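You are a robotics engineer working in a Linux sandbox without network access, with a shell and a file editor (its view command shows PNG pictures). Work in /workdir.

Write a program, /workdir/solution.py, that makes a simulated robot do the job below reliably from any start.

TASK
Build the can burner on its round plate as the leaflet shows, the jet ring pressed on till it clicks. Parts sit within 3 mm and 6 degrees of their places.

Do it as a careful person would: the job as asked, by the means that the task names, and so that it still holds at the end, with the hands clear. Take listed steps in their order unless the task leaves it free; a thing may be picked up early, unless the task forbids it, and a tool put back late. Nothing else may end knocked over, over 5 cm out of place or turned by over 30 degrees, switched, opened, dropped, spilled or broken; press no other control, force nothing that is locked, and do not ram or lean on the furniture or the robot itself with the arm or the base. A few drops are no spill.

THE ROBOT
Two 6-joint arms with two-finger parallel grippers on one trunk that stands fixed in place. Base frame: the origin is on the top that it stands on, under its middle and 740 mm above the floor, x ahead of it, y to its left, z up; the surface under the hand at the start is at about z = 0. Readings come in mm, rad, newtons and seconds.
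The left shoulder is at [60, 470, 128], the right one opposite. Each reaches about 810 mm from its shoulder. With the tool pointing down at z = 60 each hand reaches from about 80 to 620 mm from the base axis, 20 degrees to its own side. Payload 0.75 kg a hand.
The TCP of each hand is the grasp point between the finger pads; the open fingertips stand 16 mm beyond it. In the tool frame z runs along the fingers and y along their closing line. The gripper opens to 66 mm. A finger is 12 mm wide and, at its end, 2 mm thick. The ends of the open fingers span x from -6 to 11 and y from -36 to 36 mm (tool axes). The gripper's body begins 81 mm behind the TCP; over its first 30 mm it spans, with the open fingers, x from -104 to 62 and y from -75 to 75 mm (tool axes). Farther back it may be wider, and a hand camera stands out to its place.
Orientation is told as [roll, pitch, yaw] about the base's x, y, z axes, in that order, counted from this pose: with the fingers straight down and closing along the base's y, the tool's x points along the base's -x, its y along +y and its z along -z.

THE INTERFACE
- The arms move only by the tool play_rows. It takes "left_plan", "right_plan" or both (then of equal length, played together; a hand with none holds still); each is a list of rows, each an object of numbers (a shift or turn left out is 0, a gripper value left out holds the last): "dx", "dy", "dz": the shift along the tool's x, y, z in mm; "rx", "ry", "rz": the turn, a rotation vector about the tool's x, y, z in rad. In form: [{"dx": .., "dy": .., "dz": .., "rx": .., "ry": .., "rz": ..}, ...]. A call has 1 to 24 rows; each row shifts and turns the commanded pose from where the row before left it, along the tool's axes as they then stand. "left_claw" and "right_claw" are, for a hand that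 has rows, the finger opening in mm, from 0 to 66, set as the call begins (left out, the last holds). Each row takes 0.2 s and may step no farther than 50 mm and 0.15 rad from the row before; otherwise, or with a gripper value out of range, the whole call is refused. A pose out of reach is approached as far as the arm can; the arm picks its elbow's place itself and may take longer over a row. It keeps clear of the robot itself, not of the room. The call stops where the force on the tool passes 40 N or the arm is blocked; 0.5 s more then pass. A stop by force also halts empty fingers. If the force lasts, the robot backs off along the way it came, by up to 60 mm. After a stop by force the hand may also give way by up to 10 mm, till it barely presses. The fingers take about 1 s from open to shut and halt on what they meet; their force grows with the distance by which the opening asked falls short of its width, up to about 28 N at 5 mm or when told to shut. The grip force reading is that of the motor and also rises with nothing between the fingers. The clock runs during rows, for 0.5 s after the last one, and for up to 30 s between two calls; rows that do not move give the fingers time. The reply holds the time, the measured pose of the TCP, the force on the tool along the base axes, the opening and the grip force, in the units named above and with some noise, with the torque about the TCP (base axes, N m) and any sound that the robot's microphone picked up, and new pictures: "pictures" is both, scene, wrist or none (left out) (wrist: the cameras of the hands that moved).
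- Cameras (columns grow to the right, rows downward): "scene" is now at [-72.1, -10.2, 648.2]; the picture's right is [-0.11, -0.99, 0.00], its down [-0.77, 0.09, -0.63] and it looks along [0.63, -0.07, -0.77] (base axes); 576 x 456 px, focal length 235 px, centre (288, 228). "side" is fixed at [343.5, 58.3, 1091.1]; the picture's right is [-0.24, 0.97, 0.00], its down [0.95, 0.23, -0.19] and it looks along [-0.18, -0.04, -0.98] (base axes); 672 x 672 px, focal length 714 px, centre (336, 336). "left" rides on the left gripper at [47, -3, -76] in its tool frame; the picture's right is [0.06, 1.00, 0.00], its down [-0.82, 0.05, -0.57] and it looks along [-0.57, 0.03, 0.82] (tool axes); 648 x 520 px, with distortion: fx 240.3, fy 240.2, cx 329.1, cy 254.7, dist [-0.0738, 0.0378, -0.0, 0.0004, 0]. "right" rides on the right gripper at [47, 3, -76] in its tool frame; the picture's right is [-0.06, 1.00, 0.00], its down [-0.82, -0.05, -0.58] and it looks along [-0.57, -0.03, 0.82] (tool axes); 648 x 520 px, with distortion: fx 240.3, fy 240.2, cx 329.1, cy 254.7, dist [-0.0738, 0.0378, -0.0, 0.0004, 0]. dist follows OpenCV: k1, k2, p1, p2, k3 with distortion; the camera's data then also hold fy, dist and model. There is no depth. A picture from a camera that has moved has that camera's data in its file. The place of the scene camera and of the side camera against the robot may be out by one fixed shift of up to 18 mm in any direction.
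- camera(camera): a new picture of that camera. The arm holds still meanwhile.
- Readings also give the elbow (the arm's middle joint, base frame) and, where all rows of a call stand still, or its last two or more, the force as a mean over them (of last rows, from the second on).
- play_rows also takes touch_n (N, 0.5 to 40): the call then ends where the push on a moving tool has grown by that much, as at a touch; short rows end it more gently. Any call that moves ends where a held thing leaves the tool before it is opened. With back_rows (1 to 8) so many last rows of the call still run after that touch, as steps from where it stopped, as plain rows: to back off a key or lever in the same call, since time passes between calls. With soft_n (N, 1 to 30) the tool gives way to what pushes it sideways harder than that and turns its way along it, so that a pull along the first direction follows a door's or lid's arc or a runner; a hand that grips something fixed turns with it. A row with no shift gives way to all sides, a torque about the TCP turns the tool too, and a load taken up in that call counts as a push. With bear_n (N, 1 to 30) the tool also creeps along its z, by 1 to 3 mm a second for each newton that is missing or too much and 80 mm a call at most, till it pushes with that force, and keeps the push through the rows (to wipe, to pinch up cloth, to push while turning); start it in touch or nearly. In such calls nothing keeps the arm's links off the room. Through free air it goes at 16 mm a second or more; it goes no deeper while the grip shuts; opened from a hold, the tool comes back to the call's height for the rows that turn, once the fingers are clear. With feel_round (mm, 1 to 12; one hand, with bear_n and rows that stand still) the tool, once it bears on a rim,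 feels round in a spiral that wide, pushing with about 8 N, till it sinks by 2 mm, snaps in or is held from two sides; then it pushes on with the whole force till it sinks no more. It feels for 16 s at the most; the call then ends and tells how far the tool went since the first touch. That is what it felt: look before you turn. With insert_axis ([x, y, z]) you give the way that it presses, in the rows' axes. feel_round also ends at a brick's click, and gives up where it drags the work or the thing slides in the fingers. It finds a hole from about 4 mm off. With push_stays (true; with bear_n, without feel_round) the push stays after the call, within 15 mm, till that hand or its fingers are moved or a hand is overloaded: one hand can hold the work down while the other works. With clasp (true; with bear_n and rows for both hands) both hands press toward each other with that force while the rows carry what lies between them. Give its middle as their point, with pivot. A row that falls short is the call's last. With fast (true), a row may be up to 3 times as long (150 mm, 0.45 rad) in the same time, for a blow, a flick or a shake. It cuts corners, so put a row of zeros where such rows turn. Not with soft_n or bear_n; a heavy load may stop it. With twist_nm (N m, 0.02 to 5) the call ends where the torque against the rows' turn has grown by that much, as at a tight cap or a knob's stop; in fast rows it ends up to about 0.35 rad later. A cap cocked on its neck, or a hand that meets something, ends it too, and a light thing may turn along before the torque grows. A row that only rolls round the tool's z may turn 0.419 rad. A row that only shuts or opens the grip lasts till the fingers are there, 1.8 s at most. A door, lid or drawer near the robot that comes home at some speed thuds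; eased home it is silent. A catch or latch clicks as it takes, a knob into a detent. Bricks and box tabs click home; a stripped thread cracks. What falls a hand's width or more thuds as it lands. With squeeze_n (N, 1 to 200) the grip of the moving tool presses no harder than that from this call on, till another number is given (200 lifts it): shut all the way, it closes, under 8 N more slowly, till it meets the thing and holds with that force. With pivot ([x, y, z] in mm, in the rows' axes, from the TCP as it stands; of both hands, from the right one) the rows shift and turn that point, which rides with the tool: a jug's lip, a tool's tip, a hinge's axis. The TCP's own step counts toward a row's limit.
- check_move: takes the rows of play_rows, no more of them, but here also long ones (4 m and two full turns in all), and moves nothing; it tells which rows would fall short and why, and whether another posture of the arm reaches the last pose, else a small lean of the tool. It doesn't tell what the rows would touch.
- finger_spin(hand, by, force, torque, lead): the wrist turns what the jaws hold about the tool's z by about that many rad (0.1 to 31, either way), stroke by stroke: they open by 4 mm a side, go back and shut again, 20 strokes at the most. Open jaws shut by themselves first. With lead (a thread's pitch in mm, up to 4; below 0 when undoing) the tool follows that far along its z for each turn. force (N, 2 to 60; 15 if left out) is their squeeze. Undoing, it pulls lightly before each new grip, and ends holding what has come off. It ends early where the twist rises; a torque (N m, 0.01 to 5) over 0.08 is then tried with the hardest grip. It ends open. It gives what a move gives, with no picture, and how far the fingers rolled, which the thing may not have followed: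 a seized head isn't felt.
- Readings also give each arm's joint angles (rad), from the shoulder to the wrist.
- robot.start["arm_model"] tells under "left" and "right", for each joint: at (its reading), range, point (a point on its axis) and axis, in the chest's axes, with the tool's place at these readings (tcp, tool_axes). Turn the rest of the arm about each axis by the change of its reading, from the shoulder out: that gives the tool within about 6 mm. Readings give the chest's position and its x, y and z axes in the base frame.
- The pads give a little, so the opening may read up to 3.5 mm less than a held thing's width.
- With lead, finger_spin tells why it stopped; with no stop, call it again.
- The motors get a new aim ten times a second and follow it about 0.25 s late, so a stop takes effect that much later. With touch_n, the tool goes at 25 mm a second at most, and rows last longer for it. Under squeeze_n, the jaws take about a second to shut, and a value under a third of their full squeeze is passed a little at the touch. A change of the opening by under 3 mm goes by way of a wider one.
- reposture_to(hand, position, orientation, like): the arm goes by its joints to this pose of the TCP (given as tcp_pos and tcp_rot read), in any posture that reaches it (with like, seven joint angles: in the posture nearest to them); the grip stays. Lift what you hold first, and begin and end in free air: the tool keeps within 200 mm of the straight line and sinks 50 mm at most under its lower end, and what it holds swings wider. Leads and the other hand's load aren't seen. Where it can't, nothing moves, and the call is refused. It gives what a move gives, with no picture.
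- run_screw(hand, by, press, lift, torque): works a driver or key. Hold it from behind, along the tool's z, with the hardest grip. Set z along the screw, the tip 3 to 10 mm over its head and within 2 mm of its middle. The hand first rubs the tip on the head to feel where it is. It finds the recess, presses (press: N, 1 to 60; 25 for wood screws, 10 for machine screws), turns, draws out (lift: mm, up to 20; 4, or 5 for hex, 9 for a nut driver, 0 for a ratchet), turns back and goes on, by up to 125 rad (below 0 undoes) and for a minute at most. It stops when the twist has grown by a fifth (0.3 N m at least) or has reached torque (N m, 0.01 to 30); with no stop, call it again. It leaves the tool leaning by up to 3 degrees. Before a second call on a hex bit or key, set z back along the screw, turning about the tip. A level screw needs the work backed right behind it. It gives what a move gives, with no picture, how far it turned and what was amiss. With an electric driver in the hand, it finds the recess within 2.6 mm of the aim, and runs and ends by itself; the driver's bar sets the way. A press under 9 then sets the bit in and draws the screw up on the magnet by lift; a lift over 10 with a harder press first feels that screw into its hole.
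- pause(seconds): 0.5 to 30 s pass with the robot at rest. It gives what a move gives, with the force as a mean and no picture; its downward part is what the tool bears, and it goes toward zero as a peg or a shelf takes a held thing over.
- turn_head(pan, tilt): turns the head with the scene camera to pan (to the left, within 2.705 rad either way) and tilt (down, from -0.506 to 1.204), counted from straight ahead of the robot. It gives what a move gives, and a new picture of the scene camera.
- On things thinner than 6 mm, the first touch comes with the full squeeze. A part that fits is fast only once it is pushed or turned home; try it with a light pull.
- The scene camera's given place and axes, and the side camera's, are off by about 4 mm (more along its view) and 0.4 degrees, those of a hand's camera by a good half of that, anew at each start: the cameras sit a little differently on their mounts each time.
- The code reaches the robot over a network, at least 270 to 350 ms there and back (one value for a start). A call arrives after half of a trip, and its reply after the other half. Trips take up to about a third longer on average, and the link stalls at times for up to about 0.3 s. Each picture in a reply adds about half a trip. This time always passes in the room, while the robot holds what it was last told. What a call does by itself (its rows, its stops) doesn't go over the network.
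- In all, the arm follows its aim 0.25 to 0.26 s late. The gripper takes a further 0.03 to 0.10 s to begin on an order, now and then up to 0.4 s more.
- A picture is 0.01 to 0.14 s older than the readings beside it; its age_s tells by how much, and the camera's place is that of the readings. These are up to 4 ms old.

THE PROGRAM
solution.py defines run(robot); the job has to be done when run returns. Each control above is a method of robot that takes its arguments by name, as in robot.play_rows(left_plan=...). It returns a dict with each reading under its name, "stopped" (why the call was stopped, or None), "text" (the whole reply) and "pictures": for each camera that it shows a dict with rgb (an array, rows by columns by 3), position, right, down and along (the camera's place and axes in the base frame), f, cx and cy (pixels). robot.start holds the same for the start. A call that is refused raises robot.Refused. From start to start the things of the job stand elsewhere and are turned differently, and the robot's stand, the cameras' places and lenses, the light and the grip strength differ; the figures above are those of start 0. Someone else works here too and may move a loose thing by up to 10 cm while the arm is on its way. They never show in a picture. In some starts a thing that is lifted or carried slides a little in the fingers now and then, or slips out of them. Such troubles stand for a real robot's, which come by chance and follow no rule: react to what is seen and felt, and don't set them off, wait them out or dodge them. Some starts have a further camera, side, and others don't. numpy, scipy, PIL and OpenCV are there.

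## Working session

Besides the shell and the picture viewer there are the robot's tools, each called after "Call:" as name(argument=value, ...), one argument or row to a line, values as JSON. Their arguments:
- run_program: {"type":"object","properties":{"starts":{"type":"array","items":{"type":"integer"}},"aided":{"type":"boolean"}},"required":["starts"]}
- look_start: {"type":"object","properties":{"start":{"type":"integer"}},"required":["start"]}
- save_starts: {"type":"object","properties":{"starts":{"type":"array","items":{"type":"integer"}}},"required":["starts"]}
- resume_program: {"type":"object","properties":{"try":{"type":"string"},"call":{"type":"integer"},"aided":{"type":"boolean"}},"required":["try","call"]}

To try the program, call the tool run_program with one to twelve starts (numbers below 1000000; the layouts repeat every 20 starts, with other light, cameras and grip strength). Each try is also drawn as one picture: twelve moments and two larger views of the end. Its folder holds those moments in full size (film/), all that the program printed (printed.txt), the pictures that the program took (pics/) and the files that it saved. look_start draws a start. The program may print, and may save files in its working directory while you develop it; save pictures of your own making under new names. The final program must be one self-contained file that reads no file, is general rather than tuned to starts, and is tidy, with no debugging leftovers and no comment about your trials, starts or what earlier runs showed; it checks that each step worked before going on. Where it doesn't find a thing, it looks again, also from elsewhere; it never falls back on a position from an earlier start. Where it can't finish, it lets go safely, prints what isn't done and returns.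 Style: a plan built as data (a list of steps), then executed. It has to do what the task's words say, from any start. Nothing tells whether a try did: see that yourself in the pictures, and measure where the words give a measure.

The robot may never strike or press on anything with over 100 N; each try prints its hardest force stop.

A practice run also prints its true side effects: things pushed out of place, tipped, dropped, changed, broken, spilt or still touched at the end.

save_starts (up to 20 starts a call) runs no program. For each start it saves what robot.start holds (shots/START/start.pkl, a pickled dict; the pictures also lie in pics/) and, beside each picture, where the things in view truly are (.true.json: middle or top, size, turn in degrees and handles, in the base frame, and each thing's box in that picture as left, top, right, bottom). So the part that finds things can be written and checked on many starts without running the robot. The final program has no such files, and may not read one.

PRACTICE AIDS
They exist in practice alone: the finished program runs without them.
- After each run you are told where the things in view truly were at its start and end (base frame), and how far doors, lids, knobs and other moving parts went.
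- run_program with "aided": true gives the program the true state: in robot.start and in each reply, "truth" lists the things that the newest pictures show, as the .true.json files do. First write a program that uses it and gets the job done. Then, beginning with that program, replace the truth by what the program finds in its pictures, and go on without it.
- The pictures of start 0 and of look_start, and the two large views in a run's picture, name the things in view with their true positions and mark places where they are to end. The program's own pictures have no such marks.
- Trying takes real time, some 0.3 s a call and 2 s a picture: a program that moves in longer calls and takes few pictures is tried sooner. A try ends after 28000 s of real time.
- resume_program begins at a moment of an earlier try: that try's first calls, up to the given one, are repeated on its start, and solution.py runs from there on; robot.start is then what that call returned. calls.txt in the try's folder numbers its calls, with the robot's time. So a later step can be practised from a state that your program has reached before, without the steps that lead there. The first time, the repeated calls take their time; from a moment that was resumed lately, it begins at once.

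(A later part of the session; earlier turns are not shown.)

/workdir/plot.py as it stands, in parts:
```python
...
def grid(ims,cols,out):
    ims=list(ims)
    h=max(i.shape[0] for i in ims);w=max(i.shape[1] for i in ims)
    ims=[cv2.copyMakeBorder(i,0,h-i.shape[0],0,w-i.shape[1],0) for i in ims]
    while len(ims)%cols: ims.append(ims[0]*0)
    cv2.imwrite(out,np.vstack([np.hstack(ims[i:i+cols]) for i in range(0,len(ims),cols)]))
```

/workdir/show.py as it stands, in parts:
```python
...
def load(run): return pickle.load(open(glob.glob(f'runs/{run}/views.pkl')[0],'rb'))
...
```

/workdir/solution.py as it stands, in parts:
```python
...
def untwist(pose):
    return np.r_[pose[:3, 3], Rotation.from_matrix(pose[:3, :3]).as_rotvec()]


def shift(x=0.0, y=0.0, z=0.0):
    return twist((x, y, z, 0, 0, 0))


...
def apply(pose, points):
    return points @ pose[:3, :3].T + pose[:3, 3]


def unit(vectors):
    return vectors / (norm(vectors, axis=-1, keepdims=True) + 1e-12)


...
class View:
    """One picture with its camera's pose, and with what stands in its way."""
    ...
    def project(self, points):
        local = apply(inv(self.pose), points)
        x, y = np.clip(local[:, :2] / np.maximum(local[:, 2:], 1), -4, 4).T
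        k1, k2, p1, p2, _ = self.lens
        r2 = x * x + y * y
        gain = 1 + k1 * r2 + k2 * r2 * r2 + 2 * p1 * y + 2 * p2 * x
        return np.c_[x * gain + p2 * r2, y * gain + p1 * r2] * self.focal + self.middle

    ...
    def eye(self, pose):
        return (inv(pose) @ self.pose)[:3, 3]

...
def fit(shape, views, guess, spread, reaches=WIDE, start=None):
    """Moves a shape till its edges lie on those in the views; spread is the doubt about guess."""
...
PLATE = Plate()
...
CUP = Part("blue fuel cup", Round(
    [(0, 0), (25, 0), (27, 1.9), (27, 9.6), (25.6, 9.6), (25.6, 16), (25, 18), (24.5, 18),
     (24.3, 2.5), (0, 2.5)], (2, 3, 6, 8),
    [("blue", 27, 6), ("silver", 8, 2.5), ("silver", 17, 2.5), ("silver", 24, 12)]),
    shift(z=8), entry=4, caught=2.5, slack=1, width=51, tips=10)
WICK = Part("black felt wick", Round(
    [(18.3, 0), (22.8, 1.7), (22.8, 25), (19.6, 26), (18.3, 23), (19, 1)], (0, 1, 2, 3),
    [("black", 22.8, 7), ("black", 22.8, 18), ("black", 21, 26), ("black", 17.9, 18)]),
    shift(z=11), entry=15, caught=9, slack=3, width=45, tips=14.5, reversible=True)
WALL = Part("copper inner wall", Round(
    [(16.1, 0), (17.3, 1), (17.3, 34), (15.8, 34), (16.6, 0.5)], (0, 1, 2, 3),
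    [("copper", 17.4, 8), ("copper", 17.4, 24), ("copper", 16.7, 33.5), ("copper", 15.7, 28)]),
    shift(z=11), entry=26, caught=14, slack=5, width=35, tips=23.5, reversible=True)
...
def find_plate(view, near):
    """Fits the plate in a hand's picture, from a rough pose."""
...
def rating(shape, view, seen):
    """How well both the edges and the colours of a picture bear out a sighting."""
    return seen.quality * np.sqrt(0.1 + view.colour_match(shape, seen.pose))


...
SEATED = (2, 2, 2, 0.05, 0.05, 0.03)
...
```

Call:
run_program(
  starts=[1140,1141,1142,1143,1144,1145,1146,1147,1148,1149],
)

```text
start 1140: the program ran to its end; ended at 592 s after 190 calls; force stops 0; side effects: none; picture: runs/028_start1140/film.png
truly, at the start (base frame, mm): blue fuel cup middle [452.0, -77.0, 18.0], turned 64.0 degrees; black felt wick middle [207.0, 198.0, 22.0], turned -5.0 degrees; copper inner wall middle [271.0, 321.0, 26.0], turned -178.0 degrees; brass filler plug middle [510.0, -305.0, 11.0], turned -63.0 degrees; steel pot support middle [355.0, -220.0, 48.0], turned -90.0 degrees; brass pot support middle [430.0, -220.0, 48.0], turned -90.0 degrees; red jet ring middle [177.0, -158.0, 21.0], turned -20.0 degrees; steel priming plate middle [309.0, -20.0, 20.0], turned -90.0 degrees; can burner board middle [344.0, -20.0, 12.0], turned -90.0 degrees; can burner leaflet middle [617.0, 45.0, 133.0], turned -90.0 degrees
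truly, at the end (base frame, mm): blue fuel cup middle [309.0, -20.0, 26.0], turned 158.0 degrees; black felt wick middle [309.0, -20.0, 33.0], turned 10.0 degrees; copper inner wall middle [310.0, -19.0, 37.0], turned -152.0 degrees; brass filler plug middle [309.0, -20.0, 60.0], turned -139.0 degrees; steel pot support middle [309.0, -20.0, 56.0], turned -90.0 degrees; brass pot support middle [309.0, -20.0, 56.0], turned 180.0 degrees; red jet ring middle [309.0, -20.0, 42.0], turned -82.0 degrees; steel priming plate middle [309.0, -20.0, 20.0], turned -90.0 degrees; can burner board middle [344.0, -20.0, 12.0], turned -90.0 degrees; teal pack towel middle [165.0, -762.0, 21.0], its own corners [[261.0, -681.0, 1.0], [236.0, -755.0, 1.0], [125.0, -864.0, 18.0], [182.0, -691.0, 7.0]], 22% lying open; blue bandana middle [470.0, -768.0, 25.0], its own corners [[526.0, -728.0, 38.0], [613.0, -743.0, 8.0], [357.0, -746.0, 91.0], [341.0, -805.0, 0.0]], 21% lying open
The can burner is built.

start 1141: the program ran to its end; ended at 614 s after 193 calls; force stops 0; side effects: none; picture: runs/028_start1141/film.png
truly, at the start (base frame, mm): blue fuel cup middle [385.0, -42.0, 18.0], turned 84.0 degrees; black felt wick middle [339.0, 301.0, 22.0], turned -51.0 degrees; copper inner wall middle [213.0, 198.0, 26.0], turned 108.0 degrees; brass filler plug middle [156.0, 10.0, 19.0], turned 16.0 degrees; steel pot support middle [305.0, -170.0, 48.0], turned -90.0 degrees; brass pot support middle [380.0, -170.0, 48.0], turned -90.0 degrees; red jet ring middle [207.0, -233.0, 24.0], turned -112.0 degrees; can burner board middle [294.0, 30.0, 12.0], turned -90.0 degrees; steel priming plate middle [259.0, 30.0, 20.0], turned -90.0 degrees;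 can burner leaflet middle [566.0, 35.0, 133.0], turned -89.0 degrees
truly, at the end (base frame, mm): blue fuel cup middle [259.0, 30.0, 26.0], turned 114.0 degrees; black felt wick middle [259.0, 30.0, 33.0], turned -64.0 degrees; copper inner wall middle [260.0, 30.0, 37.0], turned 118.0 degrees; brass filler plug middle [259.0, 29.0, 60.0], turned 18.0 degrees; steel pot support middle [259.0, 30.0, 56.0], turned -90.0 degrees; brass pot support middle [259.0, 30.0, 56.0], turned -180.0 degrees; red jet ring middle [259.0, 30.0, 42.0], turned -110.0 degrees; blue bandana middle [420.0, -718.0, 25.0], its own corners [[476.0, -678.0, 38.0], [563.0, -693.0, 8.0], [307.0, -696.0, 91.0], [291.0, -755.0, 0.0]], 21% lying open; teal pack towel middle [115.0, -712.0, 21.0], its own corners [[211.0, -631.0, 1.0], [186.0, -705.0, 1.0], [75.0, -814.0, 18.0], [132.0, -641.0, 7.0]], 22% lying open; steel priming plate middle [259.0, 30.0, 20.0], turned -90.0 degrees; can burner board middle [294.0, 30.0, 12.0], turned -90.0 degrees
The can burner is built.

start 1142: the program ran to its end; ended at 666 s after 213 calls; force stops 0; side effects: none; picture: runs/028_start1142/film.png
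truly, at the start (base frame, mm): blue fuel cup middle [176.0, -133.0, 14.0], turned -72.0 degrees; black felt wick middle [368.0, 143.0, 22.0], turned -36.0 degrees; copper inner wall middle [150.0, 16.0, 18.0], turned -91.0 degrees; brass filler plug middle [262.0, -319.0, 19.0], turned 153.0 degrees; steel pot support middle [355.0, -220.0, 48.0], turned -90.0 degrees; brass pot support middle [430.0, -220.0, 48.0], turned -90.0 degrees; red jet ring middle [437.0, 12.0, 24.0], turned 66.0 degrees; steel priming plate middle [309.0, -20.0, 20.0], turned -90.0 degrees; can burner board middle [344.0, -20.0, 12.0], turned -90.0 degrees; can burner leaflet middle [619.0, 24.0, 133.0], turned -91.0 degrees
truly, at the end (base frame, mm): blue fuel cup middle [309.0, -19.0, 26.0], turned -176.0 degrees; black felt wick middle [309.0, -19.0, 33.0], turned -19.0 degrees; copper inner wall middle [309.0, -19.0, 37.0], turned 143.0 degrees; brass filler plug middle [309.0, -20.0, 60.0], turned -177.0 degrees; steel pot support middle [309.0, -19.0, 56.0], turned -90.0 degrees; brass pot support middle [309.0, -20.0, 56.0], turned 180.0 degrees; red jet ring middle [309.0, -19.0, 42.0], turned 67.0 degrees; steel priming plate middle [309.0, -20.0, 20.0], turned -90.0 degrees; can burner board middle [344.0, -20.0, 12.0], turned -90.0 degrees; teal pack towel middle [165.0, -762.0, 21.0], its own corners [[262.0, -681.0, 1.0], [236.0, -755.0, 1.0], [125.0, -864.0, 18.0], [182.0, -691.0, 7.0]], 22% lying open; blue bandana middle [470.0, -768.0, 25.0], its own corners [[526.0, -728.0, 38.0], [614.0, -743.0, 8.0], [357.0, -746.0, 91.0], [341.0, -805.0, 0.0]], 21% lying open
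The can burner is built.

start 1143: the program ran to its end; ended at 645 s after 202 calls; force stops 0; side effects: none; picture: runs/028_start1143/film.png
truly, at the start (base frame, mm): blue fuel cup middle [150.0, 140.0, 9.0], turned 158.0 degrees; black felt wick middle [370.0, 279.0, 22.0], turned 89.0 degrees; copper inner wall middle [341.0, 348.0, 26.0], turned 104.0 degrees; brass filler plug middle [180.0, -110.0, 14.0], turned 51.0 degrees; steel pot support middle [355.0, -170.0, 48.0], turned -90.0 degrees; brass pot support middle [430.0, -170.0, 48.0], turned -90.0 degrees; red jet ring middle [160.0, 35.0, 15.0], turned -71.0 degrees; steel priming plate middle [309.0, 30.0, 20.0], turned -90.0 degrees; can burner board middle [344.0, 30.0, 12.0], turned -90.0 degrees; can burner leaflet middle [610.0, -46.0, 133.0], turned -89.0 degrees
truly, at the end (base frame, mm): blue fuel cup middle [309.0, 30.0, 26.0], turned -172.0 degrees; black felt wick middle [309.0, 29.0, 33.0], turned 92.0 degrees; copper inner wall middle [309.0, 29.0, 37.0], turned 72.0 degrees; brass filler plug middle [310.0, 29.0, 60.0], turned -41.0 degrees; steel pot support middle [309.0, 30.0, 56.0], turned -90.0 degrees; brass pot support middle [309.0, 30.0, 56.0], turned 180.0 degrees; red jet ring middle [309.0, 30.0, 42.0], turned -147.0 degrees; teal pack towel middle [165.0, -712.0, 21.0], its own corners [[261.0, -631.0, 1.0], [236.0, -705.0, 1.0], [125.0, -814.0, 18.0], [182.0, -641.0, 7.0]], 22% lying open; blue bandana middle [470.0, -718.0, 25.0], its own corners [[526.0, -678.0, 38.0], [613.0, -693.0, 8.0], [357.0, -696.0, 91.0], [341.0, -755.0, 0.0]], 21% lying open; steel priming plate middle [309.0, 30.0, 20.0], turned -90.0 degrees; can burner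 board middle [344.0, 30.0, 12.0], turned -90.0 degrees
The can burner is built.

start 1144: the program ran to its end; ended at 602 s after 201 calls; force stops 0; side effects: none; picture: runs/028_start1144/film.png
truly, at the start (base frame, mm): blue fuel cup middle [381.0, 365.0, 18.0], turned -46.0 degrees; black felt wick middle [440.0, 209.0, 22.0], turned -33.0 degrees; copper inner wall middle [292.0, 331.0, 26.0], turned 50.0 degrees; brass filler plug middle [182.0, -33.0, 15.0], turned 15.0 degrees; steel pot support middle [355.0, -120.0, 48.0], turned -90.0 degrees; brass pot support middle [430.0, -120.0, 48.0], turned -90.0 degrees; red jet ring middle [181.0, -186.0, 21.0], turned 102.0 degrees; steel priming plate middle [309.0, 80.0, 20.0], turned -90.0 degrees; can burner board middle [344.0, 80.0, 12.0], turned -90.0 degrees; can burner leaflet middle [604.0, 80.0, 133.0], turned -90.0 degrees
truly, at the end (base frame, mm): blue fuel cup middle [309.0, 80.0, 26.0], turned -76.0 degrees; black felt wick middle [309.0, 80.0, 33.0], turned -62.0 degrees; copper inner wall middle [309.0, 79.0, 37.0], turned 33.0 degrees; brass filler plug middle [309.0, 80.0, 60.0], turned -91.0 degrees; steel pot support middle [309.0, 80.0, 56.0], turned -90.0 degrees; brass pot support middle [309.0, 80.0, 56.0], turned -180.0 degrees; red jet ring middle [309.0, 80.0, 42.0], turned 54.0 degrees; teal pack towel middle [165.0, -662.0, 21.0], its own corners [[261.0, -581.0, 1.0], [236.0, -655.0, 1.0], [125.0, -764.0, 18.0], [182.0, -591.0, 7.0]], 22% lying open; blue bandana middle [470.0, -668.0, 25.0], its own corners [[526.0, -628.0, 38.0], [613.0, -643.0, 8.0], [357.0, -646.0, 91.0], [341.0, -705.0, 0.0]], 21% lying open; steel priming plate middle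 [309.0, 80.0, 20.0], turned -90.0 degrees; can burner board middle [344.0, 80.0, 12.0], turned -90.0 degrees
The can burner is built.

start 1145: the program ran to its end; ended at 610 s after 192 calls; force stops 0; side effects: none; picture: runs/028_start1145/film.png
truly, at the start (base frame, mm): blue fuel cup middle [174.0, 132.0, 14.0], turned -42.0 degrees; black felt wick middle [294.0, 317.0, 22.0], turned -86.0 degrees; copper inner wall middle [217.0, 253.0, 26.0], turned 42.0 degrees; brass filler plug middle [179.0, -23.0, 11.0], turned 22.0 degrees; steel pot support middle [355.0, -220.0, 48.0], turned -90.0 degrees; brass pot support middle [430.0, -220.0, 48.0], turned -90.0 degrees; red jet ring middle [239.0, -154.0, 24.0], turned 58.0 degrees; steel priming plate middle [309.0, -20.0, 20.0], turned -90.0 degrees; can burner board middle [344.0, -20.0, 12.0], turned -90.0 degrees; can burner leaflet middle [607.0, -8.0, 133.0], turned -90.0 degrees
truly, at the end (base frame, mm): blue fuel cup middle [309.0, -21.0, 26.0], turned -110.0 degrees; black felt wick middle [309.0, -21.0, 33.0], turned -84.0 degrees; copper inner wall middle [309.0, -21.0, 37.0], turned 84.0 degrees; brass filler plug middle [309.0, -20.0, 60.0], turned 38.0 degrees; steel pot support middle [309.0, -20.0, 56.0], turned -90.0 degrees; brass pot support middle [309.0, -20.0, 56.0], turned -180.0 degrees; red jet ring middle [309.0, -21.0, 42.0], turned 57.0 degrees; steel priming plate middle [309.0, -20.0, 20.0], turned -90.0 degrees; can burner board middle [344.0, -20.0, 12.0], turned -90.0 degrees; teal pack towel middle [165.0, -762.0, 21.0], its own corners [[262.0, -681.0, 1.0], [236.0, -755.0, 1.0], [125.0, -864.0, 18.0], [182.0, -691.0, 7.0]], 22%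 lying open; blue bandana middle [470.0, -768.0, 25.0], its own corners [[526.0, -728.0, 38.0], [614.0, -743.0, 8.0], [357.0, -746.0, 91.0], [341.0, -805.0, 0.0]], 21% lying open
The can burner is built.

start 1146: the program ran to its end; ended at 570 s after 191 calls; force stops 0; side effects: none; picture: runs/028_start1146/film.png
truly, at the start (base frame, mm): blue fuel cup middle [362.0, 257.0, 18.0], turned 13.0 degrees; black felt wick middle [198.0, 27.0, 22.0], turned 6.0 degrees; copper inner wall middle [232.0, 251.0, 26.0], turned 1.0 degrees; brass filler plug middle [443.0, -121.0, 19.0], turned -97.0 degrees; steel pot support middle [355.0, -220.0, 48.0], turned -90.0 degrees; brass pot support middle [430.0, -220.0, 48.0], turned -90.0 degrees; red jet ring middle [219.0, -162.0, 24.0], turned -80.0 degrees; steel priming plate middle [309.0, -20.0, 20.0], turned -90.0 degrees; can burner board middle [344.0, -20.0, 12.0], turned -90.0 degrees; can burner leaflet middle [610.0, -30.0, 133.0], turned -88.0 degrees
truly, at the end (base frame, mm): blue fuel cup middle [309.0, -21.0, 26.0], turned -3.0 degrees; black felt wick middle [308.0, -21.0, 33.0], turned 20.0 degrees; copper inner wall middle [308.0, -20.0, 37.0], turned -16.0 degrees; brass filler plug middle [309.0, -20.0, 60.0], turned 23.0 degrees; steel pot support middle [309.0, -20.0, 56.0], turned -90.0 degrees; brass pot support middle [309.0, -20.0, 56.0], turned -180.0 degrees; red jet ring middle [309.0, -21.0, 42.0], turned -69.0 degrees; steel priming plate middle [309.0, -20.0, 20.0], turned -90.0 degrees; can burner board middle [344.0, -20.0, 12.0], turned -90.0 degrees; teal pack towel middle [165.0, -762.0, 21.0], its own corners [[262.0, -681.0, 1.0], [236.0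, -755.0, 1.0], [125.0, -864.0, 18.0], [182.0, -691.0, 7.0]], 22% lying open; blue bandana middle [470.0, -768.0, 25.0], its own corners [[526.0, -728.0, 38.0], [614.0, -743.0, 8.0], [357.0, -746.0, 91.0], [341.0, -805.0, 0.0]], 21% lying open
Trouble: the red jet ring is not where it was.
The can burner is built.

start 1147: the program ran to its end; ended at 779 s after 234 calls; force stops 0; side effects: none; picture: runs/028_start1147/film.png
truly, at the start (base frame, mm): blue fuel cup middle [265.0, 358.0, 18.0], turned -178.0 degrees; black felt wick middle [332.0, 318.0, 22.0], turned -171.0 degrees; copper inner wall middle [127.0, 54.0, 21.0], turned -27.0 degrees; brass filler plug middle [243.0, -182.0, 19.0], turned -56.0 degrees; steel pot support middle [305.0, -120.0, 48.0], turned -90.0 degrees; brass pot support middle [380.0, -120.0, 48.0], turned -90.0 degrees; red jet ring middle [327.0, -220.0, 24.0], turned -167.0 degrees; can burner board middle [294.0, 80.0, 12.0], turned -90.0 degrees; steel priming plate middle [259.0, 80.0, 20.0], turned -90.0 degrees; can burner leaflet middle [554.0, 80.0, 133.0], turned -90.0 degrees
truly, at the end (base frame, mm): blue fuel cup middle [259.0, 80.0, 26.0], turned 170.0 degrees; black felt wick middle [258.0, 80.0, 33.0], turned 179.0 degrees; copper inner wall middle [259.0, 80.0, 37.0], turned 6.0 degrees; brass filler plug middle [259.0, 80.0, 60.0], turned -26.0 degrees; steel pot support middle [259.0, 80.0, 56.0], turned -90.0 degrees; brass pot support middle [259.0, 80.0, 56.0], turned -180.0 degrees; red jet ring middle [259.0, 80.0, 42.0], turned 149.0 degrees; blue bandana middle [420.0, -668.0, 25.0], its own corners [[476.0, -628.0, 38.0], [564.0, -643.0, 8.0], [307.0, -646.0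, 91.0], [291.0, -705.0, 0.0]], 21% lying open; teal pack towel middle [115.0, -662.0, 21.0], its own corners [[212.0, -581.0, 1.0], [186.0, -655.0, 1.0], [75.0, -764.0, 18.0], [132.0, -591.0, 7.0]], 22% lying open; steel priming plate middle [259.0, 80.0, 20.0], turned -90.0 degrees; can burner board middle [294.0, 80.0, 12.0], turned -90.0 degrees; can burner leaflet middle [554.0, 80.0, 133.0], turned -90.0 degrees
The can burner is built.

start 1148: the program ran to its end; ended at 627 s after 207 calls; force stops 0; side effects: none; picture: runs/028_start1148/film.png
truly, at the start (base frame, mm): blue fuel cup middle [311.0, 296.0, 18.0], turned -39.0 degrees; black felt wick middle [391.0, 276.0, 22.0], turned -171.0 degrees; copper inner wall middle [379.0, 175.0, 26.0], turned 159.0 degrees; brass filler plug middle [257.0, -180.0, 19.0], turned -21.0 degrees; steel pot support middle [305.0, -120.0, 48.0], turned -90.0 degrees; brass pot support middle [380.0, -120.0, 48.0], turned -90.0 degrees; red jet ring middle [125.0, 116.0, 20.0], turned -137.0 degrees; blue bandana middle [420.0, -668.0, 25.0], its own corners [[476.0, -628.0, 38.0], [563.0, -643.0, 8.0], [307.0, -646.0, 91.0], [291.0, -705.0, 0.0]], 21% lying open; steel priming plate middle [259.0, 80.0, 20.0], turned -90.0 degrees; can burner board middle [294.0, 80.0, 12.0], turned -90.0 degrees; teal pack towel middle [115.0, -662.0, 21.0], its own corners [[211.0, -581.0, 1.0], [186.0, -655.0, 1.0], [75.0, -764.0, 18.0], [132.0, -591.0, 7.0]], 22% lying open; can burner leaflet middle [554.0, 80.0, 133.0], turned -90.0 degrees; boil test rig board middle [528.0, 170.0, 705.0], turned -90.0 degrees
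truly, at the end (base frame, mm): blue fuel cup middle [259.0, 81.0, 26.0], turned -55.0 degrees; black felt wick middle [259.0, 81.0, 33.0], turned 162.0 degrees; copper inner wall middle [259.0, 81.0, 37.0], turned 148.0 degrees; brass filler plug middle [258.0, 81.0, 60.0], turned 10.0 degrees; steel pot support middle [259.0, 79.0, 56.0], turned -90.0 degrees; brass pot support middle [259.0, 80.0, 56.0], turned -180.0 degrees; red jet ring middle [259.0, 81.0, 42.0], turned -47.0 degrees; blue bandana middle [420.0, -668.0, 25.0], its own corners [[476.0, -628.0, 38.0], [563.0, -643.0, 8.0], [307.0, -646.0, 91.0], [291.0, -705.0, 0.0]], 21% lying open; steel priming plate middle [259.0, 80.0, 20.0], turned -90.0 degrees; teal pack towel middle [115.0, -662.0, 21.0], its own corners [[211.0, -581.0, 1.0], [186.0, -655.0, 1.0], [75.0, -764.0, 18.0], [132.0, -591.0, 7.0]], 22% lying open; can burner board middle [294.0, 80.0, 12.0], turned -90.0 degrees; can burner leaflet middle [554.0, 80.0, 133.0], turned -90.0 degrees
Trouble: the copper inner wall is not where it was.
The can burner is built.

start 1149: the program ran to its end; ended at 581 s after 192 calls; force stops 0; side effects: none; picture: runs/028_start1149/film.png
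truly, at the start (base frame, mm): blue fuel cup middle [344.0, 210.0, 18.0], turned -56.0 degrees; black felt wick middle [219.0, 289.0, 22.0], turned 153.0 degrees; copper inner wall middle [419.0, 212.0, 26.0], turned 58.0 degrees; brass filler plug middle [306.0, -261.0, 19.0], turned 168.0 degrees; steel pot support middle [355.0, -220.0, 48.0], turned -90.0 degrees; brass pot support middle [430.0, -220.0, 48.0], turned -90.0 degrees; red jet ring middle [137.0, 55.0, 15.0], turned -69.0 degrees; steel priming plate middle [309.0, -20.0, 20.0], turned -90.0 degrees; can burner board middle [344.0, -20.0, 12.0], turned -90.0 degrees; can burner leaflet middle [611.0, -8.0, 133.0], turned -92.0 degrees
truly, at the end (base frame, mm): blue fuel cup middle [309.0, -20.0, 26.0], turned -71.0 degrees; black felt wick middle [309.0, -20.0, 33.0], turned -147.0 degrees; copper inner wall middle [309.0, -20.0, 37.0], turned 44.0 degrees; brass filler plug middle [310.0, -20.0, 60.0], turned -147.0 degrees; steel pot support middle [309.0, -19.0, 56.0], turned -90.0 degrees; brass pot support middle [310.0, -20.0, 56.0], turned 180.0 degrees; red jet ring middle [309.0, -20.0, 42.0], turned -18.0 degrees; steel priming plate middle [309.0, -20.0, 20.0], turned -90.0 degrees; teal pack towel middle [165.0, -762.0, 21.0], its own corners [[261.0, -681.0, 1.0], [236.0, -755.0, 1.0], [125.0, -864.0, 18.0], [182.0, -691.0, 7.0]], 22% lying open; can burner board middle [344.0, -20.0, 12.0], turned -90.0 degrees; blue bandana middle [470.0, -768.0, 25.0], its own corners [[526.0, -728.0, 38.0], [613.0, -743.0, 8.0], [357.0, -746.0, 91.0], [341.0, -805.0, 0.0]], 21% lying open
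The can burner is built.
```

Call:
run_program(
  starts=[1150,1151,1152,1153,1154,1155,1156,1157,1158,1159],
)

```text
start 1150: the program ran to its end; ended at 638 s after 203 calls; force stops 0; side effects: none; picture: runs/029_start1150/film.png
truly, at the start (base frame, mm): blue fuel cup middle [229.0, 166.0, 18.0], turned -68.0 degrees; black felt wick middle [259.0, 299.0, 22.0], turned 134.0 degrees; copper inner wall middle [117.0, 255.0, 26.0], turned -3.0 degrees; brass filler plug middle [352.0, -23.0, 19.0], turned 68.0 degrees; steel pot support middle [255.0, -170.0, 48.0], turned -90.0 degrees; brass pot support middle [330.0, -170.0, 48.0], turned -90.0 degrees; red jet ring middle [124.0, -84.0, 24.0], turned -30.0 degrees; can burner leaflet middle [522.0, 23.0, 133.0], turned -90.0 degrees; can burner board middle [244.0, 30.0, 12.0], turned -90.0 degrees; steel priming plate middle [209.0, 30.0, 20.0], turned -90.0 degrees
truly, at the end (base frame, mm): blue fuel cup middle [209.0, 30.0, 26.0], turned -51.0 degrees; black felt wick middle [210.0, 30.0, 33.0], turned 164.0 degrees; copper inner wall middle [210.0, 30.0, 37.0], turned 128.0 degrees; brass filler plug middle [210.0, 29.0, 60.0], turned 69.0 degrees; steel pot support middle [209.0, 30.0, 56.0], turned -90.0 degrees; brass pot support middle [208.0, 30.0, 56.0], turned 180.0 degrees; red jet ring middle [209.0, 30.0, 42.0], turned -59.0 degrees; blue bandana middle [370.0, -718.0, 25.0], its own corners [[426.0, -678.0, 38.0], [514.0, -693.0, 8.0], [257.0, -696.0, 91.0], [241.0, -755.0, 0.0]], 21% lying open; steel priming plate middle [209.0, 30.0, 20.0], turned -90.0 degrees; can burner board middle [244.0, 30.0, 12.0], turned -90.0 degrees; teal pack towel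 middle [65.0, -712.0, 21.0], its own corners [[162.0, -631.0, 1.0], [136.0, -705.0, 1.0], [25.0, -814.0, 18.0], [82.0, -641.0, 7.0]], 22% lying open; can burner leaflet middle [522.0, 23.0, 133.0], turned -90.0 degrees
The can burner is built.

start 1151: the program ran to its end; ended at 594 s after 196 calls; force stops 0; side effects: none; picture: runs/029_start1151/film.png
truly, at the start (base frame, mm): blue fuel cup middle [117.0, 18.0, 9.0], turned 30.0 degrees; black felt wick middle [457.0, 215.0, 22.0], turned -64.0 degrees; copper inner wall middle [467.0, -36.0, 26.0], turned 176.0 degrees; brass filler plug middle [231.0, -133.0, 19.0], turned -103.0 degrees; steel pot support middle [355.0, -120.0, 48.0], turned -90.0 degrees; brass pot support middle [430.0, -120.0, 48.0], turned -90.0 degrees; red jet ring middle [439.0, 132.0, 24.0], turned -60.0 degrees; steel priming plate middle [309.0, 80.0, 20.0], turned -90.0 degrees; can burner board middle [344.0, 80.0, 12.0], turned -90.0 degrees; can burner leaflet middle [620.0, 54.0, 133.0], turned -91.0 degrees
truly, at the end (base frame, mm): blue fuel cup middle [309.0, 80.0, 26.0], turned 146.0 degrees; black felt wick middle [309.0, 80.0, 33.0], turned -49.0 degrees; copper inner wall middle [310.0, 80.0, 37.0], turned -171.0 degrees; brass filler plug middle [310.0, 80.0, 60.0], turned -103.0 degrees; steel pot support middle [309.0, 80.0, 56.0], turned -90.0 degrees; brass pot support middle [309.0, 81.0, 56.0], turned 180.0 degrees; red jet ring middle [309.0, 80.0, 42.0], turned -46.0 degrees; teal pack towel middle [165.0, -662.0, 21.0], its own corners [[262.0, -581.0, 1.0], [236.0, -655.0, 1.0], [125.0, -764.0, 18.0], [182.0, -591.0, 7.0]], 22% lying open; blue bandana middle [470.0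, -668.0, 25.0], its own corners [[526.0, -628.0, 38.0], [614.0, -643.0, 8.0], [357.0, -646.0, 91.0], [341.0, -705.0, 0.0]], 21% lying open; steel priming plate middle [309.0, 80.0, 20.0], turned -90.0 degrees; can burner board middle [344.0, 80.0, 12.0], turned -90.0 degrees
The can burner is built.

start 1152: the program ran to its end; ended at 621 s after 202 calls; force stops 0; side effects: none; picture: runs/029_start1152/film.png
truly, at the start (base frame, mm): blue fuel cup middle [374.0, 37.0, 18.0], turned 100.0 degrees; black felt wick middle [342.0, 271.0, 22.0], turned -55.0 degrees; copper inner wall middle [155.0, 46.0, 26.0], turned 140.0 degrees; brass filler plug middle [404.0, -34.0, 19.0], turned -80.0 degrees; steel pot support middle [305.0, -170.0, 48.0], turned -90.0 degrees; brass pot support middle [380.0, -170.0, 48.0], turned -90.0 degrees; red jet ring middle [441.0, -235.0, 24.0], turned -130.0 degrees; can burner board middle [294.0, 30.0, 12.0], turned -90.0 degrees; steel priming plate middle [259.0, 30.0, 20.0], turned -90.0 degrees; can burner leaflet middle [558.0, 43.0, 133.0], turned -91.0 degrees
truly, at the end (base frame, mm): blue fuel cup middle [259.0, 30.0, 26.0], turned 81.0 degrees; copper inner wall middle [259.0, 31.0, 37.0], turned 151.0 degrees; brass filler plug middle [259.0, 30.0, 60.0], turned -66.0 degrees; steel pot support middle [259.0, 30.0, 56.0], turned -90.0 degrees; brass pot support middle [258.0, 30.0, 56.0], turned 180.0 degrees; red jet ring middle [259.0, 30.0, 42.0], turned 169.0 degrees; blue bandana middle [420.0, -718.0, 25.0], its own corners [[476.0, -678.0, 38.0], [564.0, -693.0, 8.0], [307.0, -696.0, 91.0], [291.0, -755.0, 0.0]], 21% lying open; teal pack towel middle [115.0, -712.0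, 21.0], its own corners [[212.0, -631.0, 1.0], [186.0, -705.0, 1.0], [75.0, -814.0, 18.0], [132.0, -641.0, 7.0]], 22% lying open; steel priming plate middle [259.0, 30.0, 20.0], turned -90.0 degrees; can burner board middle [294.0, 30.0, 12.0], turned -90.0 degrees
The can burner is built.

start 1153: the program ran to its end; ended at 590 s after 192 calls; force stops 0; side effects: none; picture: runs/029_start1153/film.png
truly, at the start (base frame, mm): blue fuel cup middle [355.0, 177.0, 18.0], turned 118.0 degrees; black felt wick middle [108.0, 94.0, 22.0], turned -66.0 degrees; copper inner wall middle [255.0, 98.0, 26.0], turned -106.0 degrees; brass filler plug middle [353.0, -71.0, 19.0], turned -115.0 degrees; steel pot support middle [255.0, -220.0, 48.0], turned -90.0 degrees; brass pot support middle [330.0, -220.0, 48.0], turned -90.0 degrees; red jet ring middle [115.0, -278.0, 24.0], turned 8.0 degrees; can burner leaflet middle [514.0, 17.0, 133.0], turned -89.0 degrees; can burner board middle [244.0, -20.0, 12.0], turned -90.0 degrees; steel priming plate middle [209.0, -20.0, 20.0], turned -90.0 degrees
truly, at the end (base frame, mm): blue fuel cup middle [209.0, -20.0, 26.0], turned 76.0 degrees; black felt wick middle [209.0, -21.0, 33.0], turned -49.0 degrees; copper inner wall middle [209.0, -21.0, 37.0], turned -122.0 degrees; brass filler plug middle [209.0, -21.0, 60.0], turned -114.0 degrees; steel pot support middle [209.0, -20.0, 56.0], turned -90.0 degrees; brass pot support middle [209.0, -20.0, 56.0], turned 0.0 degrees; red jet ring middle [209.0, -20.0, 42.0], turned 8.0 degrees; blue bandana middle [370.0, -768.0, 25.0], its own corners [[426.0, -728.0, 38.0], [514.0, -743.0, 8.0], [257.0, -746.0, 91.0], [241.0, -805.0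, 0.0]], 21% lying open; can burner board middle [244.0, -20.0, 12.0], turned -90.0 degrees; steel priming plate middle [209.0, -20.0, 20.0], turned -90.0 degrees; can burner leaflet middle [514.0, 17.0, 133.0], turned -89.0 degrees
The can burner is built.

start 1154: the program ran to its end; ended at 616 s after 199 calls; force stops 0; side effects: none; picture: runs/029_start1154/film.png
truly, at the start (base frame, mm): blue fuel cup middle [137.0, -107.0, 9.0], turned -168.0 degrees; black felt wick middle [455.0, 175.0, 22.0], turned 50.0 degrees; copper inner wall middle [425.0, 14.0, 26.0], turned -83.0 degrees; brass filler plug middle [186.0, 94.0, 16.0], turned 57.0 degrees; steel pot support middle [355.0, -120.0, 48.0], turned -90.0 degrees; brass pot support middle [430.0, -120.0, 48.0], turned -90.0 degrees; red jet ring middle [202.0, -238.0, 24.0], turned -133.0 degrees; steel priming plate middle [309.0, 80.0, 20.0], turned -90.0 degrees; can burner board middle [344.0, 80.0, 12.0], turned -90.0 degrees; can burner leaflet middle [611.0, 111.0, 133.0], turned -92.0 degrees; blue bandana middle [470.0, -668.0, 25.0], its own corners [[526.0, -628.0, 38.0], [614.0, -643.0, 8.0], [357.0, -646.0, 91.0], [341.0, -705.0, 0.0]], 21% lying open; teal pack towel middle [165.0, -662.0, 21.0], its own corners [[262.0, -581.0, 1.0], [236.0, -655.0, 1.0], [125.0, -764.0, 18.0], [182.0, -591.0, 7.0]], 22% lying open
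truly, at the end (base frame, mm): blue fuel cup middle [309.0, 80.0, 26.0], turned 164.0 degrees; copper inner wall middle [308.0, 79.0, 37.0], turned -59.0 degrees; brass filler plug middle [309.0, 79.0, 60.0], turned 140.0 degrees; steel pot support middle [309.0, 80.0, 56.0], turned -90.0 degrees; brass pot support middle [308.0, 80.0, 56.0], turned 180.0 degrees; red jet ring middle [309.0, 80.0, 42.0], turned -147.0 degrees; teal pack towel middle [165.0, -662.0, 21.0], its own corners [[262.0, -581.0, 1.0], [236.0, -655.0, 1.0], [125.0, -764.0, 18.0], [182.0, -591.0, 7.0]], 22% lying open; blue bandana middle [470.0, -668.0, 25.0], its own corners [[526.0, -628.0, 38.0], [614.0, -643.0, 8.0], [357.0, -646.0, 91.0], [341.0, -705.0, 0.0]], 21% lying open; steel priming plate middle [309.0, 80.0, 20.0], turned -90.0 degrees; can burner board middle [344.0, 80.0, 12.0], turned -90.0 degrees; can burner leaflet middle [611.0, 111.0, 133.0], turned -92.0 degrees
The can burner is built.

start 1155: the program ran to its end; ended at 575 s after 185 calls; force stops 0; side effects: none; picture: runs/029_start1155/film.png
truly, at the start (base frame, mm): blue fuel cup middle [341.0, -11.0, 18.0], turned 140.0 degrees; black felt wick middle [162.0, 273.0, 22.0], turned -144.0 degrees; copper inner wall middle [284.0, 235.0, 26.0], turned -52.0 degrees; brass filler plug middle [125.0, -260.0, 19.0], turned -56.0 degrees; steel pot support middle [255.0, -220.0, 48.0], turned -90.0 degrees; brass pot support middle [330.0, -220.0, 48.0], turned -90.0 degrees; red jet ring middle [74.0, -107.0, 20.0], turned 22.0 degrees; can burner board middle [244.0, -20.0, 12.0], turned -90.0 degrees; can burner leaflet middle [517.0, -39.0, 133.0], turned -91.0 degrees;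 steel priming plate middle [209.0, -20.0, 20.0], turned -90.0 degrees
truly, at the end (base frame, mm): blue fuel cup middle [209.0, -20.0, 26.0], turned 126.0 degrees; black felt wick middle [210.0, -19.0, 33.0], turned -21.0 degrees; copper inner wall middle [209.0, -19.0, 37.0], turned -52.0 degrees; brass filler plug middle [209.0, -20.0, 60.0], turned -41.0 degrees; steel pot support middle [209.0, -19.0, 56.0], turned -90.0 degrees; brass pot support middle [208.0, -20.0, 56.0], turned 180.0 degrees; red jet ring middle [209.0, -20.0, 42.0], turned -65.0 degrees; blue bandana middle [370.0, -768.0, 25.0], its own corners [[426.0, -728.0, 38.0], [514.0, -743.0, 8.0], [257.0, -746.0, 91.0], [241.0, -805.0, 0.0]], 21% lying open; can burner board middle [244.0, -20.0, 12.0], turned -90.0 degrees; can burner leaflet middle [517.0, -39.0, 133.0], turned -91.0 degrees; steel priming plate middle [209.0, -20.0, 20.0], turned -90.0 degrees
The can burner is built.

start 1156: the program ran to its end; ended at 719 s after 227 calls; force stops 0; side effects: none; picture: runs/029_start1156/film.png
truly, at the start (base frame, mm): blue fuel cup middle [421.0, 47.0, 18.0], turned -69.0 degrees; black felt wick middle [241.0, 354.0, 22.0], turned 16.0 degrees; copper inner wall middle [181.0, 50.0, 22.0], turned 28.0 degrees; brass filler plug middle [298.0, -208.0, 19.0], turned -158.0 degrees; steel pot support middle [355.0, -120.0, 48.0], turned -90.0 degrees; brass pot support middle [430.0, -120.0, 48.0], turned -90.0 degrees; red jet ring middle [203.0, -202.0, 24.0], turned 74.0 degrees; steel priming plate middle [309.0, 80.0, 20.0], turned -90.0 degrees; can burner board middle [344.0, 80.0, 12.0], turned -90.0 degrees; can burner leaflet middle [617.0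, -1.0, 133.0], turned -91.0 degrees
truly, at the end (base frame, mm): blue fuel cup middle [309.0, 80.0, 26.0], turned -71.0 degrees; black felt wick middle [308.0, 80.0, 33.0], turned 76.0 degrees; copper inner wall middle [309.0, 80.0, 37.0], turned 148.0 degrees; brass filler plug middle [309.0, 80.0, 60.0], turned -159.0 degrees; steel pot support middle [309.0, 80.0, 56.0], turned -90.0 degrees; brass pot support middle [308.0, 80.0, 56.0], turned -180.0 degrees; red jet ring middle [309.0, 80.0, 42.0], turned 58.0 degrees; teal pack towel middle [165.0, -662.0, 21.0], its own corners [[262.0, -581.0, 1.0], [236.0, -655.0, 1.0], [125.0, -764.0, 18.0], [182.0, -591.0, 7.0]], 22% lying open; blue bandana middle [470.0, -668.0, 25.0], its own corners [[526.0, -628.0, 38.0], [614.0, -643.0, 8.0], [357.0, -646.0, 91.0], [341.0, -705.0, 0.0]], 21% lying open; steel priming plate middle [309.0, 80.0, 20.0], turned -90.0 degrees; can burner board middle [344.0, 80.0, 12.0], turned -90.0 degrees
The can burner is built.

start 1157: the program ran to its end; ended at 555 s after 180 calls; force stops 0; side effects: none; picture: runs/029_start1157/film.png
truly, at the start (base frame, mm): blue fuel cup middle [162.0, -156.0, 9.0], turned -81.0 degrees; black felt wick middle [413.0, 154.0, 22.0], turned -155.0 degrees; copper inner wall middle [206.0, 230.0, 26.0], turned -106.0 degrees; brass filler plug middle [287.0, -142.0, 19.0], turned -171.0 degrees; steel pot support middle [355.0, -220.0, 48.0], turned -90.0 degrees; brass pot support middle [430.0, -220.0, 48.0], turned -90.0 degrees; red jet ring middle [173.0, 18.0, 20.0], turned 37.0 degrees; steel priming plate middle [309.0, -20.0, 20.0], turned -90.0 degrees; can burner board middle [344.0, -20.0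, 12.0], turned -90.0 degrees; can burner leaflet middle [610.0, -14.0, 133.0], turned -89.0 degrees
truly, at the end (base frame, mm): blue fuel cup middle [310.0, -20.0, 26.0], turned -98.0 degrees; black felt wick middle [310.0, -20.0, 33.0], turned -153.0 degrees; copper inner wall middle [310.0, -20.0, 37.0], turned -80.0 degrees; brass filler plug middle [310.0, -20.0, 60.0], turned -126.0 degrees; steel pot support middle [309.0, -20.0, 56.0], turned -90.0 degrees; brass pot support middle [309.0, -20.0, 56.0], turned -180.0 degrees; red jet ring middle [310.0, -20.0, 42.0], turned 163.0 degrees; steel priming plate middle [309.0, -20.0, 20.0], turned -90.0 degrees; can burner board middle [344.0, -20.0, 12.0], turned -90.0 degrees; teal pack towel middle [165.0, -762.0, 21.0], its own corners [[262.0, -681.0, 1.0], [236.0, -755.0, 1.0], [125.0, -864.0, 18.0], [182.0, -691.0, 7.0]], 22% lying open; blue bandana middle [470.0, -768.0, 25.0], its own corners [[526.0, -728.0, 38.0], [614.0, -743.0, 8.0], [357.0, -746.0, 91.0], [341.0, -805.0, 0.0]], 21% lying open
The can burner is built.

start 1158: the program ran to its end; ended at 593 s after 195 calls; force stops 0; side effects: none; picture: runs/029_start1158/film.png
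truly, at the start (base frame, mm): blue fuel cup middle [63.0, 88.0, 9.0], turned -21.0 degrees; black felt wick middle [198.0, 223.0, 22.0], turned -21.0 degrees; copper inner wall middle [356.0, 96.0, 26.0], turned -26.0 degrees; brass filler plug middle [99.0, -154.0, 19.0], turned -164.0 degrees; steel pot support middle [255.0, -170.0, 48.0], turned -90.0 degrees; brass pot support middle [330.0, -170.0, 48.0], turned -90.0 degrees; red jet ring middle [170.0, -94.0, 24.0], turned 69.0 degrees; can burner leaflet middle [509.0, 88.0, 133.0], turned -90.0 degrees; can burner board middle [244.0, 30.0, 12.0], turned -90.0 degrees; steel priming plate middle [209.0, 30.0, 20.0], turned -90.0 degrees
truly, at the end (base frame, mm): blue fuel cup middle [209.0, 30.0, 26.0], turned 69.0 degrees; black felt wick middle [209.0, 30.0, 33.0], turned 10.0 degrees; copper inner wall middle [209.0, 30.0, 37.0], turned -10.0 degrees; brass filler plug middle [209.0, 30.0, 60.0], turned -147.0 degrees; steel pot support middle [209.0, 30.0, 56.0], turned -90.0 degrees; brass pot support middle [209.0, 30.0, 56.0], turned -180.0 degrees; red jet ring middle [209.0, 30.0, 42.0], turned 99.0 degrees; blue bandana middle [370.0, -718.0, 25.0], its own corners [[426.0, -678.0, 38.0], [514.0, -693.0, 8.0], [257.0, -696.0, 91.0], [241.0, -755.0, 0.0]], 21% lying open; can burner leaflet middle [509.0, 88.0, 133.0], turned -90.0 degrees; steel priming plate middle [209.0, 30.0, 20.0], turned -90.0 degrees; can burner board middle [244.0, 30.0, 12.0], turned -90.0 degrees; teal pack towel middle [65.0, -712.0, 21.0], its own corners [[162.0, -631.0, 1.0], [136.0, -705.0, 1.0], [25.0, -814.0, 18.0], [82.0, -641.0, 7.0]], 22% lying open
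The can burner is built.

start 1159: the program ran to its end; ended at 548 s after 187 calls; force stops 0; side effects: none; picture: runs/029_start1159/film.png
truly, at the start (base frame, mm): blue fuel cup middle [142.0, 148.0, 9.0], turned 175.0 degrees; black felt wick middle [366.0, 275.0, 22.0], turned 93.0 degrees; copper inner wall middle [237.0, 181.0, 26.0], turned 104.0 degrees; brass filler plug middle [230.0, -227.0, 19.0], turned 167.0 degrees; steel pot support middle [355.0, -120.0, 48.0], turned -90.0 degrees; brass pot support middle [430.0, -120.0, 48.0], turned -90.0 degrees; red jet ring middle [321.0, -245.0, 24.0], turned 102.0 degrees; steel priming plate middle [309.0, 80.0, 20.0], turned -90.0 degrees; can burner board middle [344.0, 80.0, 12.0], turned -90.0 degrees; can burner leaflet middle [610.0, 95.0, 133.0], turned -89.0 degrees
truly, at the end (base frame, mm): blue fuel cup middle [309.0, 79.0, 26.0], turned 179.0 degrees; black felt wick middle [309.0, 79.0, 33.0], turned 72.0 degrees; copper inner wall middle [310.0, 79.0, 37.0], turned 90.0 degrees; brass filler plug middle [309.0, 79.0, 60.0], turned -177.0 degrees; steel pot support middle [309.0, 80.0, 56.0], turned -90.0 degrees; brass pot support middle [308.0, 80.0, 56.0], turned 180.0 degrees; red jet ring middle [309.0, 79.0, 42.0], turned 124.0 degrees; teal pack towel middle [165.0, -662.0, 21.0], its own corners [[262.0, -581.0, 1.0], [236.0, -655.0, 1.0], [125.0, -764.0, 18.0], [182.0, -591.0, 7.0]], 22% lying open; blue bandana middle [470.0, -668.0, 25.0], its own corners [[526.0, -628.0, 38.0], [614.0, -643.0, 8.0], [357.0, -646.0, 91.0], [341.0, -705.0, 0.0]], 21% lying open; steel priming plate middle [309.0, 80.0, 20.0], turned -90.0 degrees; can burner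 board middle [344.0, 80.0, 12.0], turned -90.0 degrees; can burner leaflet middle [610.0, 95.0, 133.0], turned -89.0 degrees
The can burner is built.
```

View /workdir/runs/028_start1147/film.png

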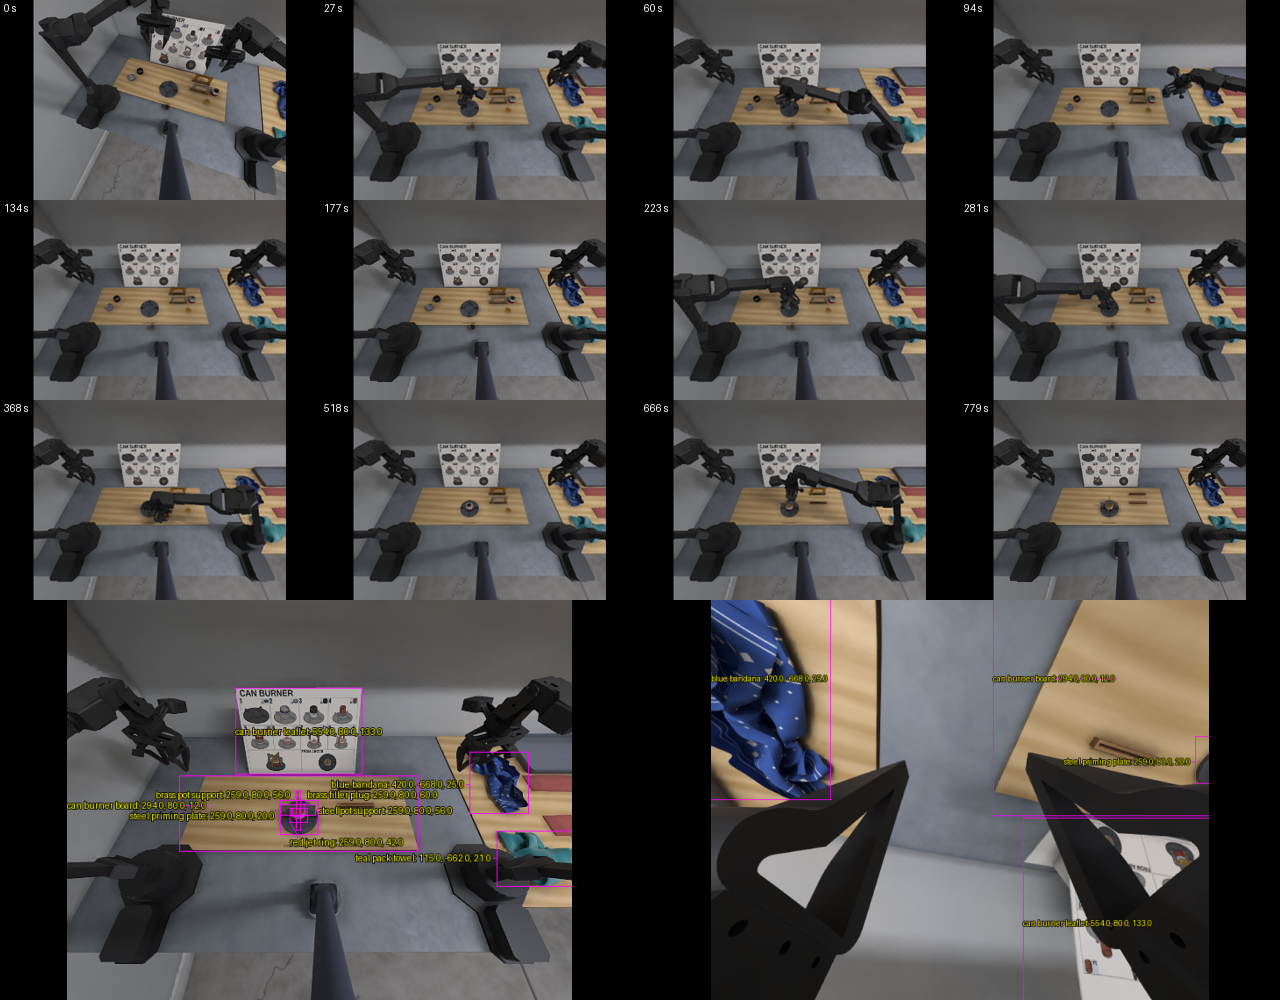

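```bash
cd /workdir && cmp solution.py final_027.py && cmp solution.py runs/029_start1159/solution.py && python3 - <<'E'
import json,glob,cv2,numpy as np
from solution import *
from plot import grid
ims=[]
for run,pl in (('029_start1152',(259,30,9)),('029_start1154',(309,80,9))):
    got=[]
    for f in sorted(glob.glob(f'runs/{run}/pics/*t.json')):
        p=json.load(open(f));v=View({**p,'rgb':cv2.imread(f[:-4]+'png')[...,::-1]})
        e=v.eye(shift(*pl)@shift(z=35))
        if abs(norm(e)-165)<14 and abs(np.degrees(np.arccos(unit(e)[2]))-41)<5 and abs(abs(e[0])-abs(e[1]))<30: got.append((f,v))
    for f,v in got:
        P=find_plate(v,shift(*pl)).pose
        v.blockers=[(PLATE,P),(CUP.shape,P@CUP.seat),(WALL.shape,P@WALL.seat)]
        s=fit(WICK.shape,[v],P@WICK.seat,SEATED);v.blockers[2]=(WICK.shape,s.pose)
        w=fit(WALL.shape,[v],P@WALL.seat,SEATED)
        both=rating(WALL.shape,v,w)>.3
        if both or f==got[-1][0]:
            if both: print(f,'wick off',(untwist(inv(P@WICK.seat)@s.pose)*[1,1,1,57,57,57]).round(1),round(s.quality,2))
            c=v.project(apply(P,np.array([[0,0,35.]])))[0].astype(int)
            ims.append(cv2.resize(v.rgb[max(c[1]-100,0):c[1]+100,c[0]-100:c[0]+100,::-1],(300,300),interpolation=cv2.INTER_CUBIC))
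grid(ims,len(ims),'v/a.png')
E
```

```text
runs/029_start1154/pics/105_left.json wick off [-0.4 -0.3  0.4  0.1  0.1  0. ] 0.6
```

View /workdir/v/a.png

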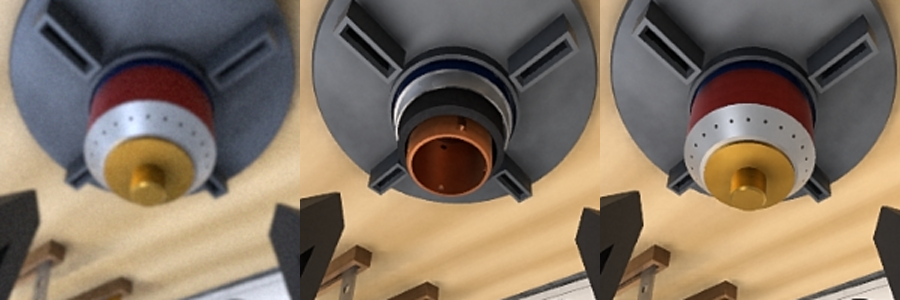

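```bash
cd /workdir && python3 - <<'E'
import json,glob,cv2,numpy as np
from solution import *
from plot import grid
ims=[];pl=(259,30,9)
for f in sorted(glob.glob('runs/029_start1152/pics/*t.json')):
    p=json.load(open(f));v=View({**p,'rgb':cv2.imread(f[:-4]+'png')[...,::-1]})
    e=v.eye(shift(*pl)@shift(z=35));n=int(f.split('/')[-1][:3])
    if 45<n<150 and abs(norm(e)-165)<25 and abs(np.degrees(np.arccos(unit(e)[2]))-41)<9 and abs(abs(e[0])-abs(e[1]))<40 and len(ims)<4:
        P=find_plate(v,shift(*pl)).pose
        v.blockers=[(PLATE,P),(CUP.shape,P@CUP.seat),(WALL.shape,P@WALL.seat)]
        s=fit(WICK.shape,[v],P@WICK.seat,SEATED)
        print(f,'wick off',(untwist(inv(P@WICK.seat)@s.pose)*[1,1,1,57,57,57]).round(1),round(rating(WICK.shape,v,s),2))
        c=v.project(apply(P,np.array([[0,0,35.]])))[0].astype(int)
        ims.append(cv2.resize(v.rgb[max(c[1]-100,0):c[1]+100,c[0]-100:c[0]+100,::-1],(250,250),interpolation=cv2.INTER_CUBIC))
grid(ims,len(ims),'v/a.png')
E
```

```text
runs/029_start1152/pics/061_left.json wick off [-1.3  1.1 -1.  -0.6 -0.9 -0. ] 0.07
runs/029_start1152/pics/083_left.json wick off [ 0.5 -0.6  0.3  0.8  0.8  0. ] 0.27
runs/029_start1152/pics/107_left.json wick off [0.5 0.3 0.7 0.  0.8 0. ] 0.28
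runs/029_start1152/pics/134_right.json wick off [-0.6  0.5 -0.1 -0.1 -0.5 -0. ] 0.07
```

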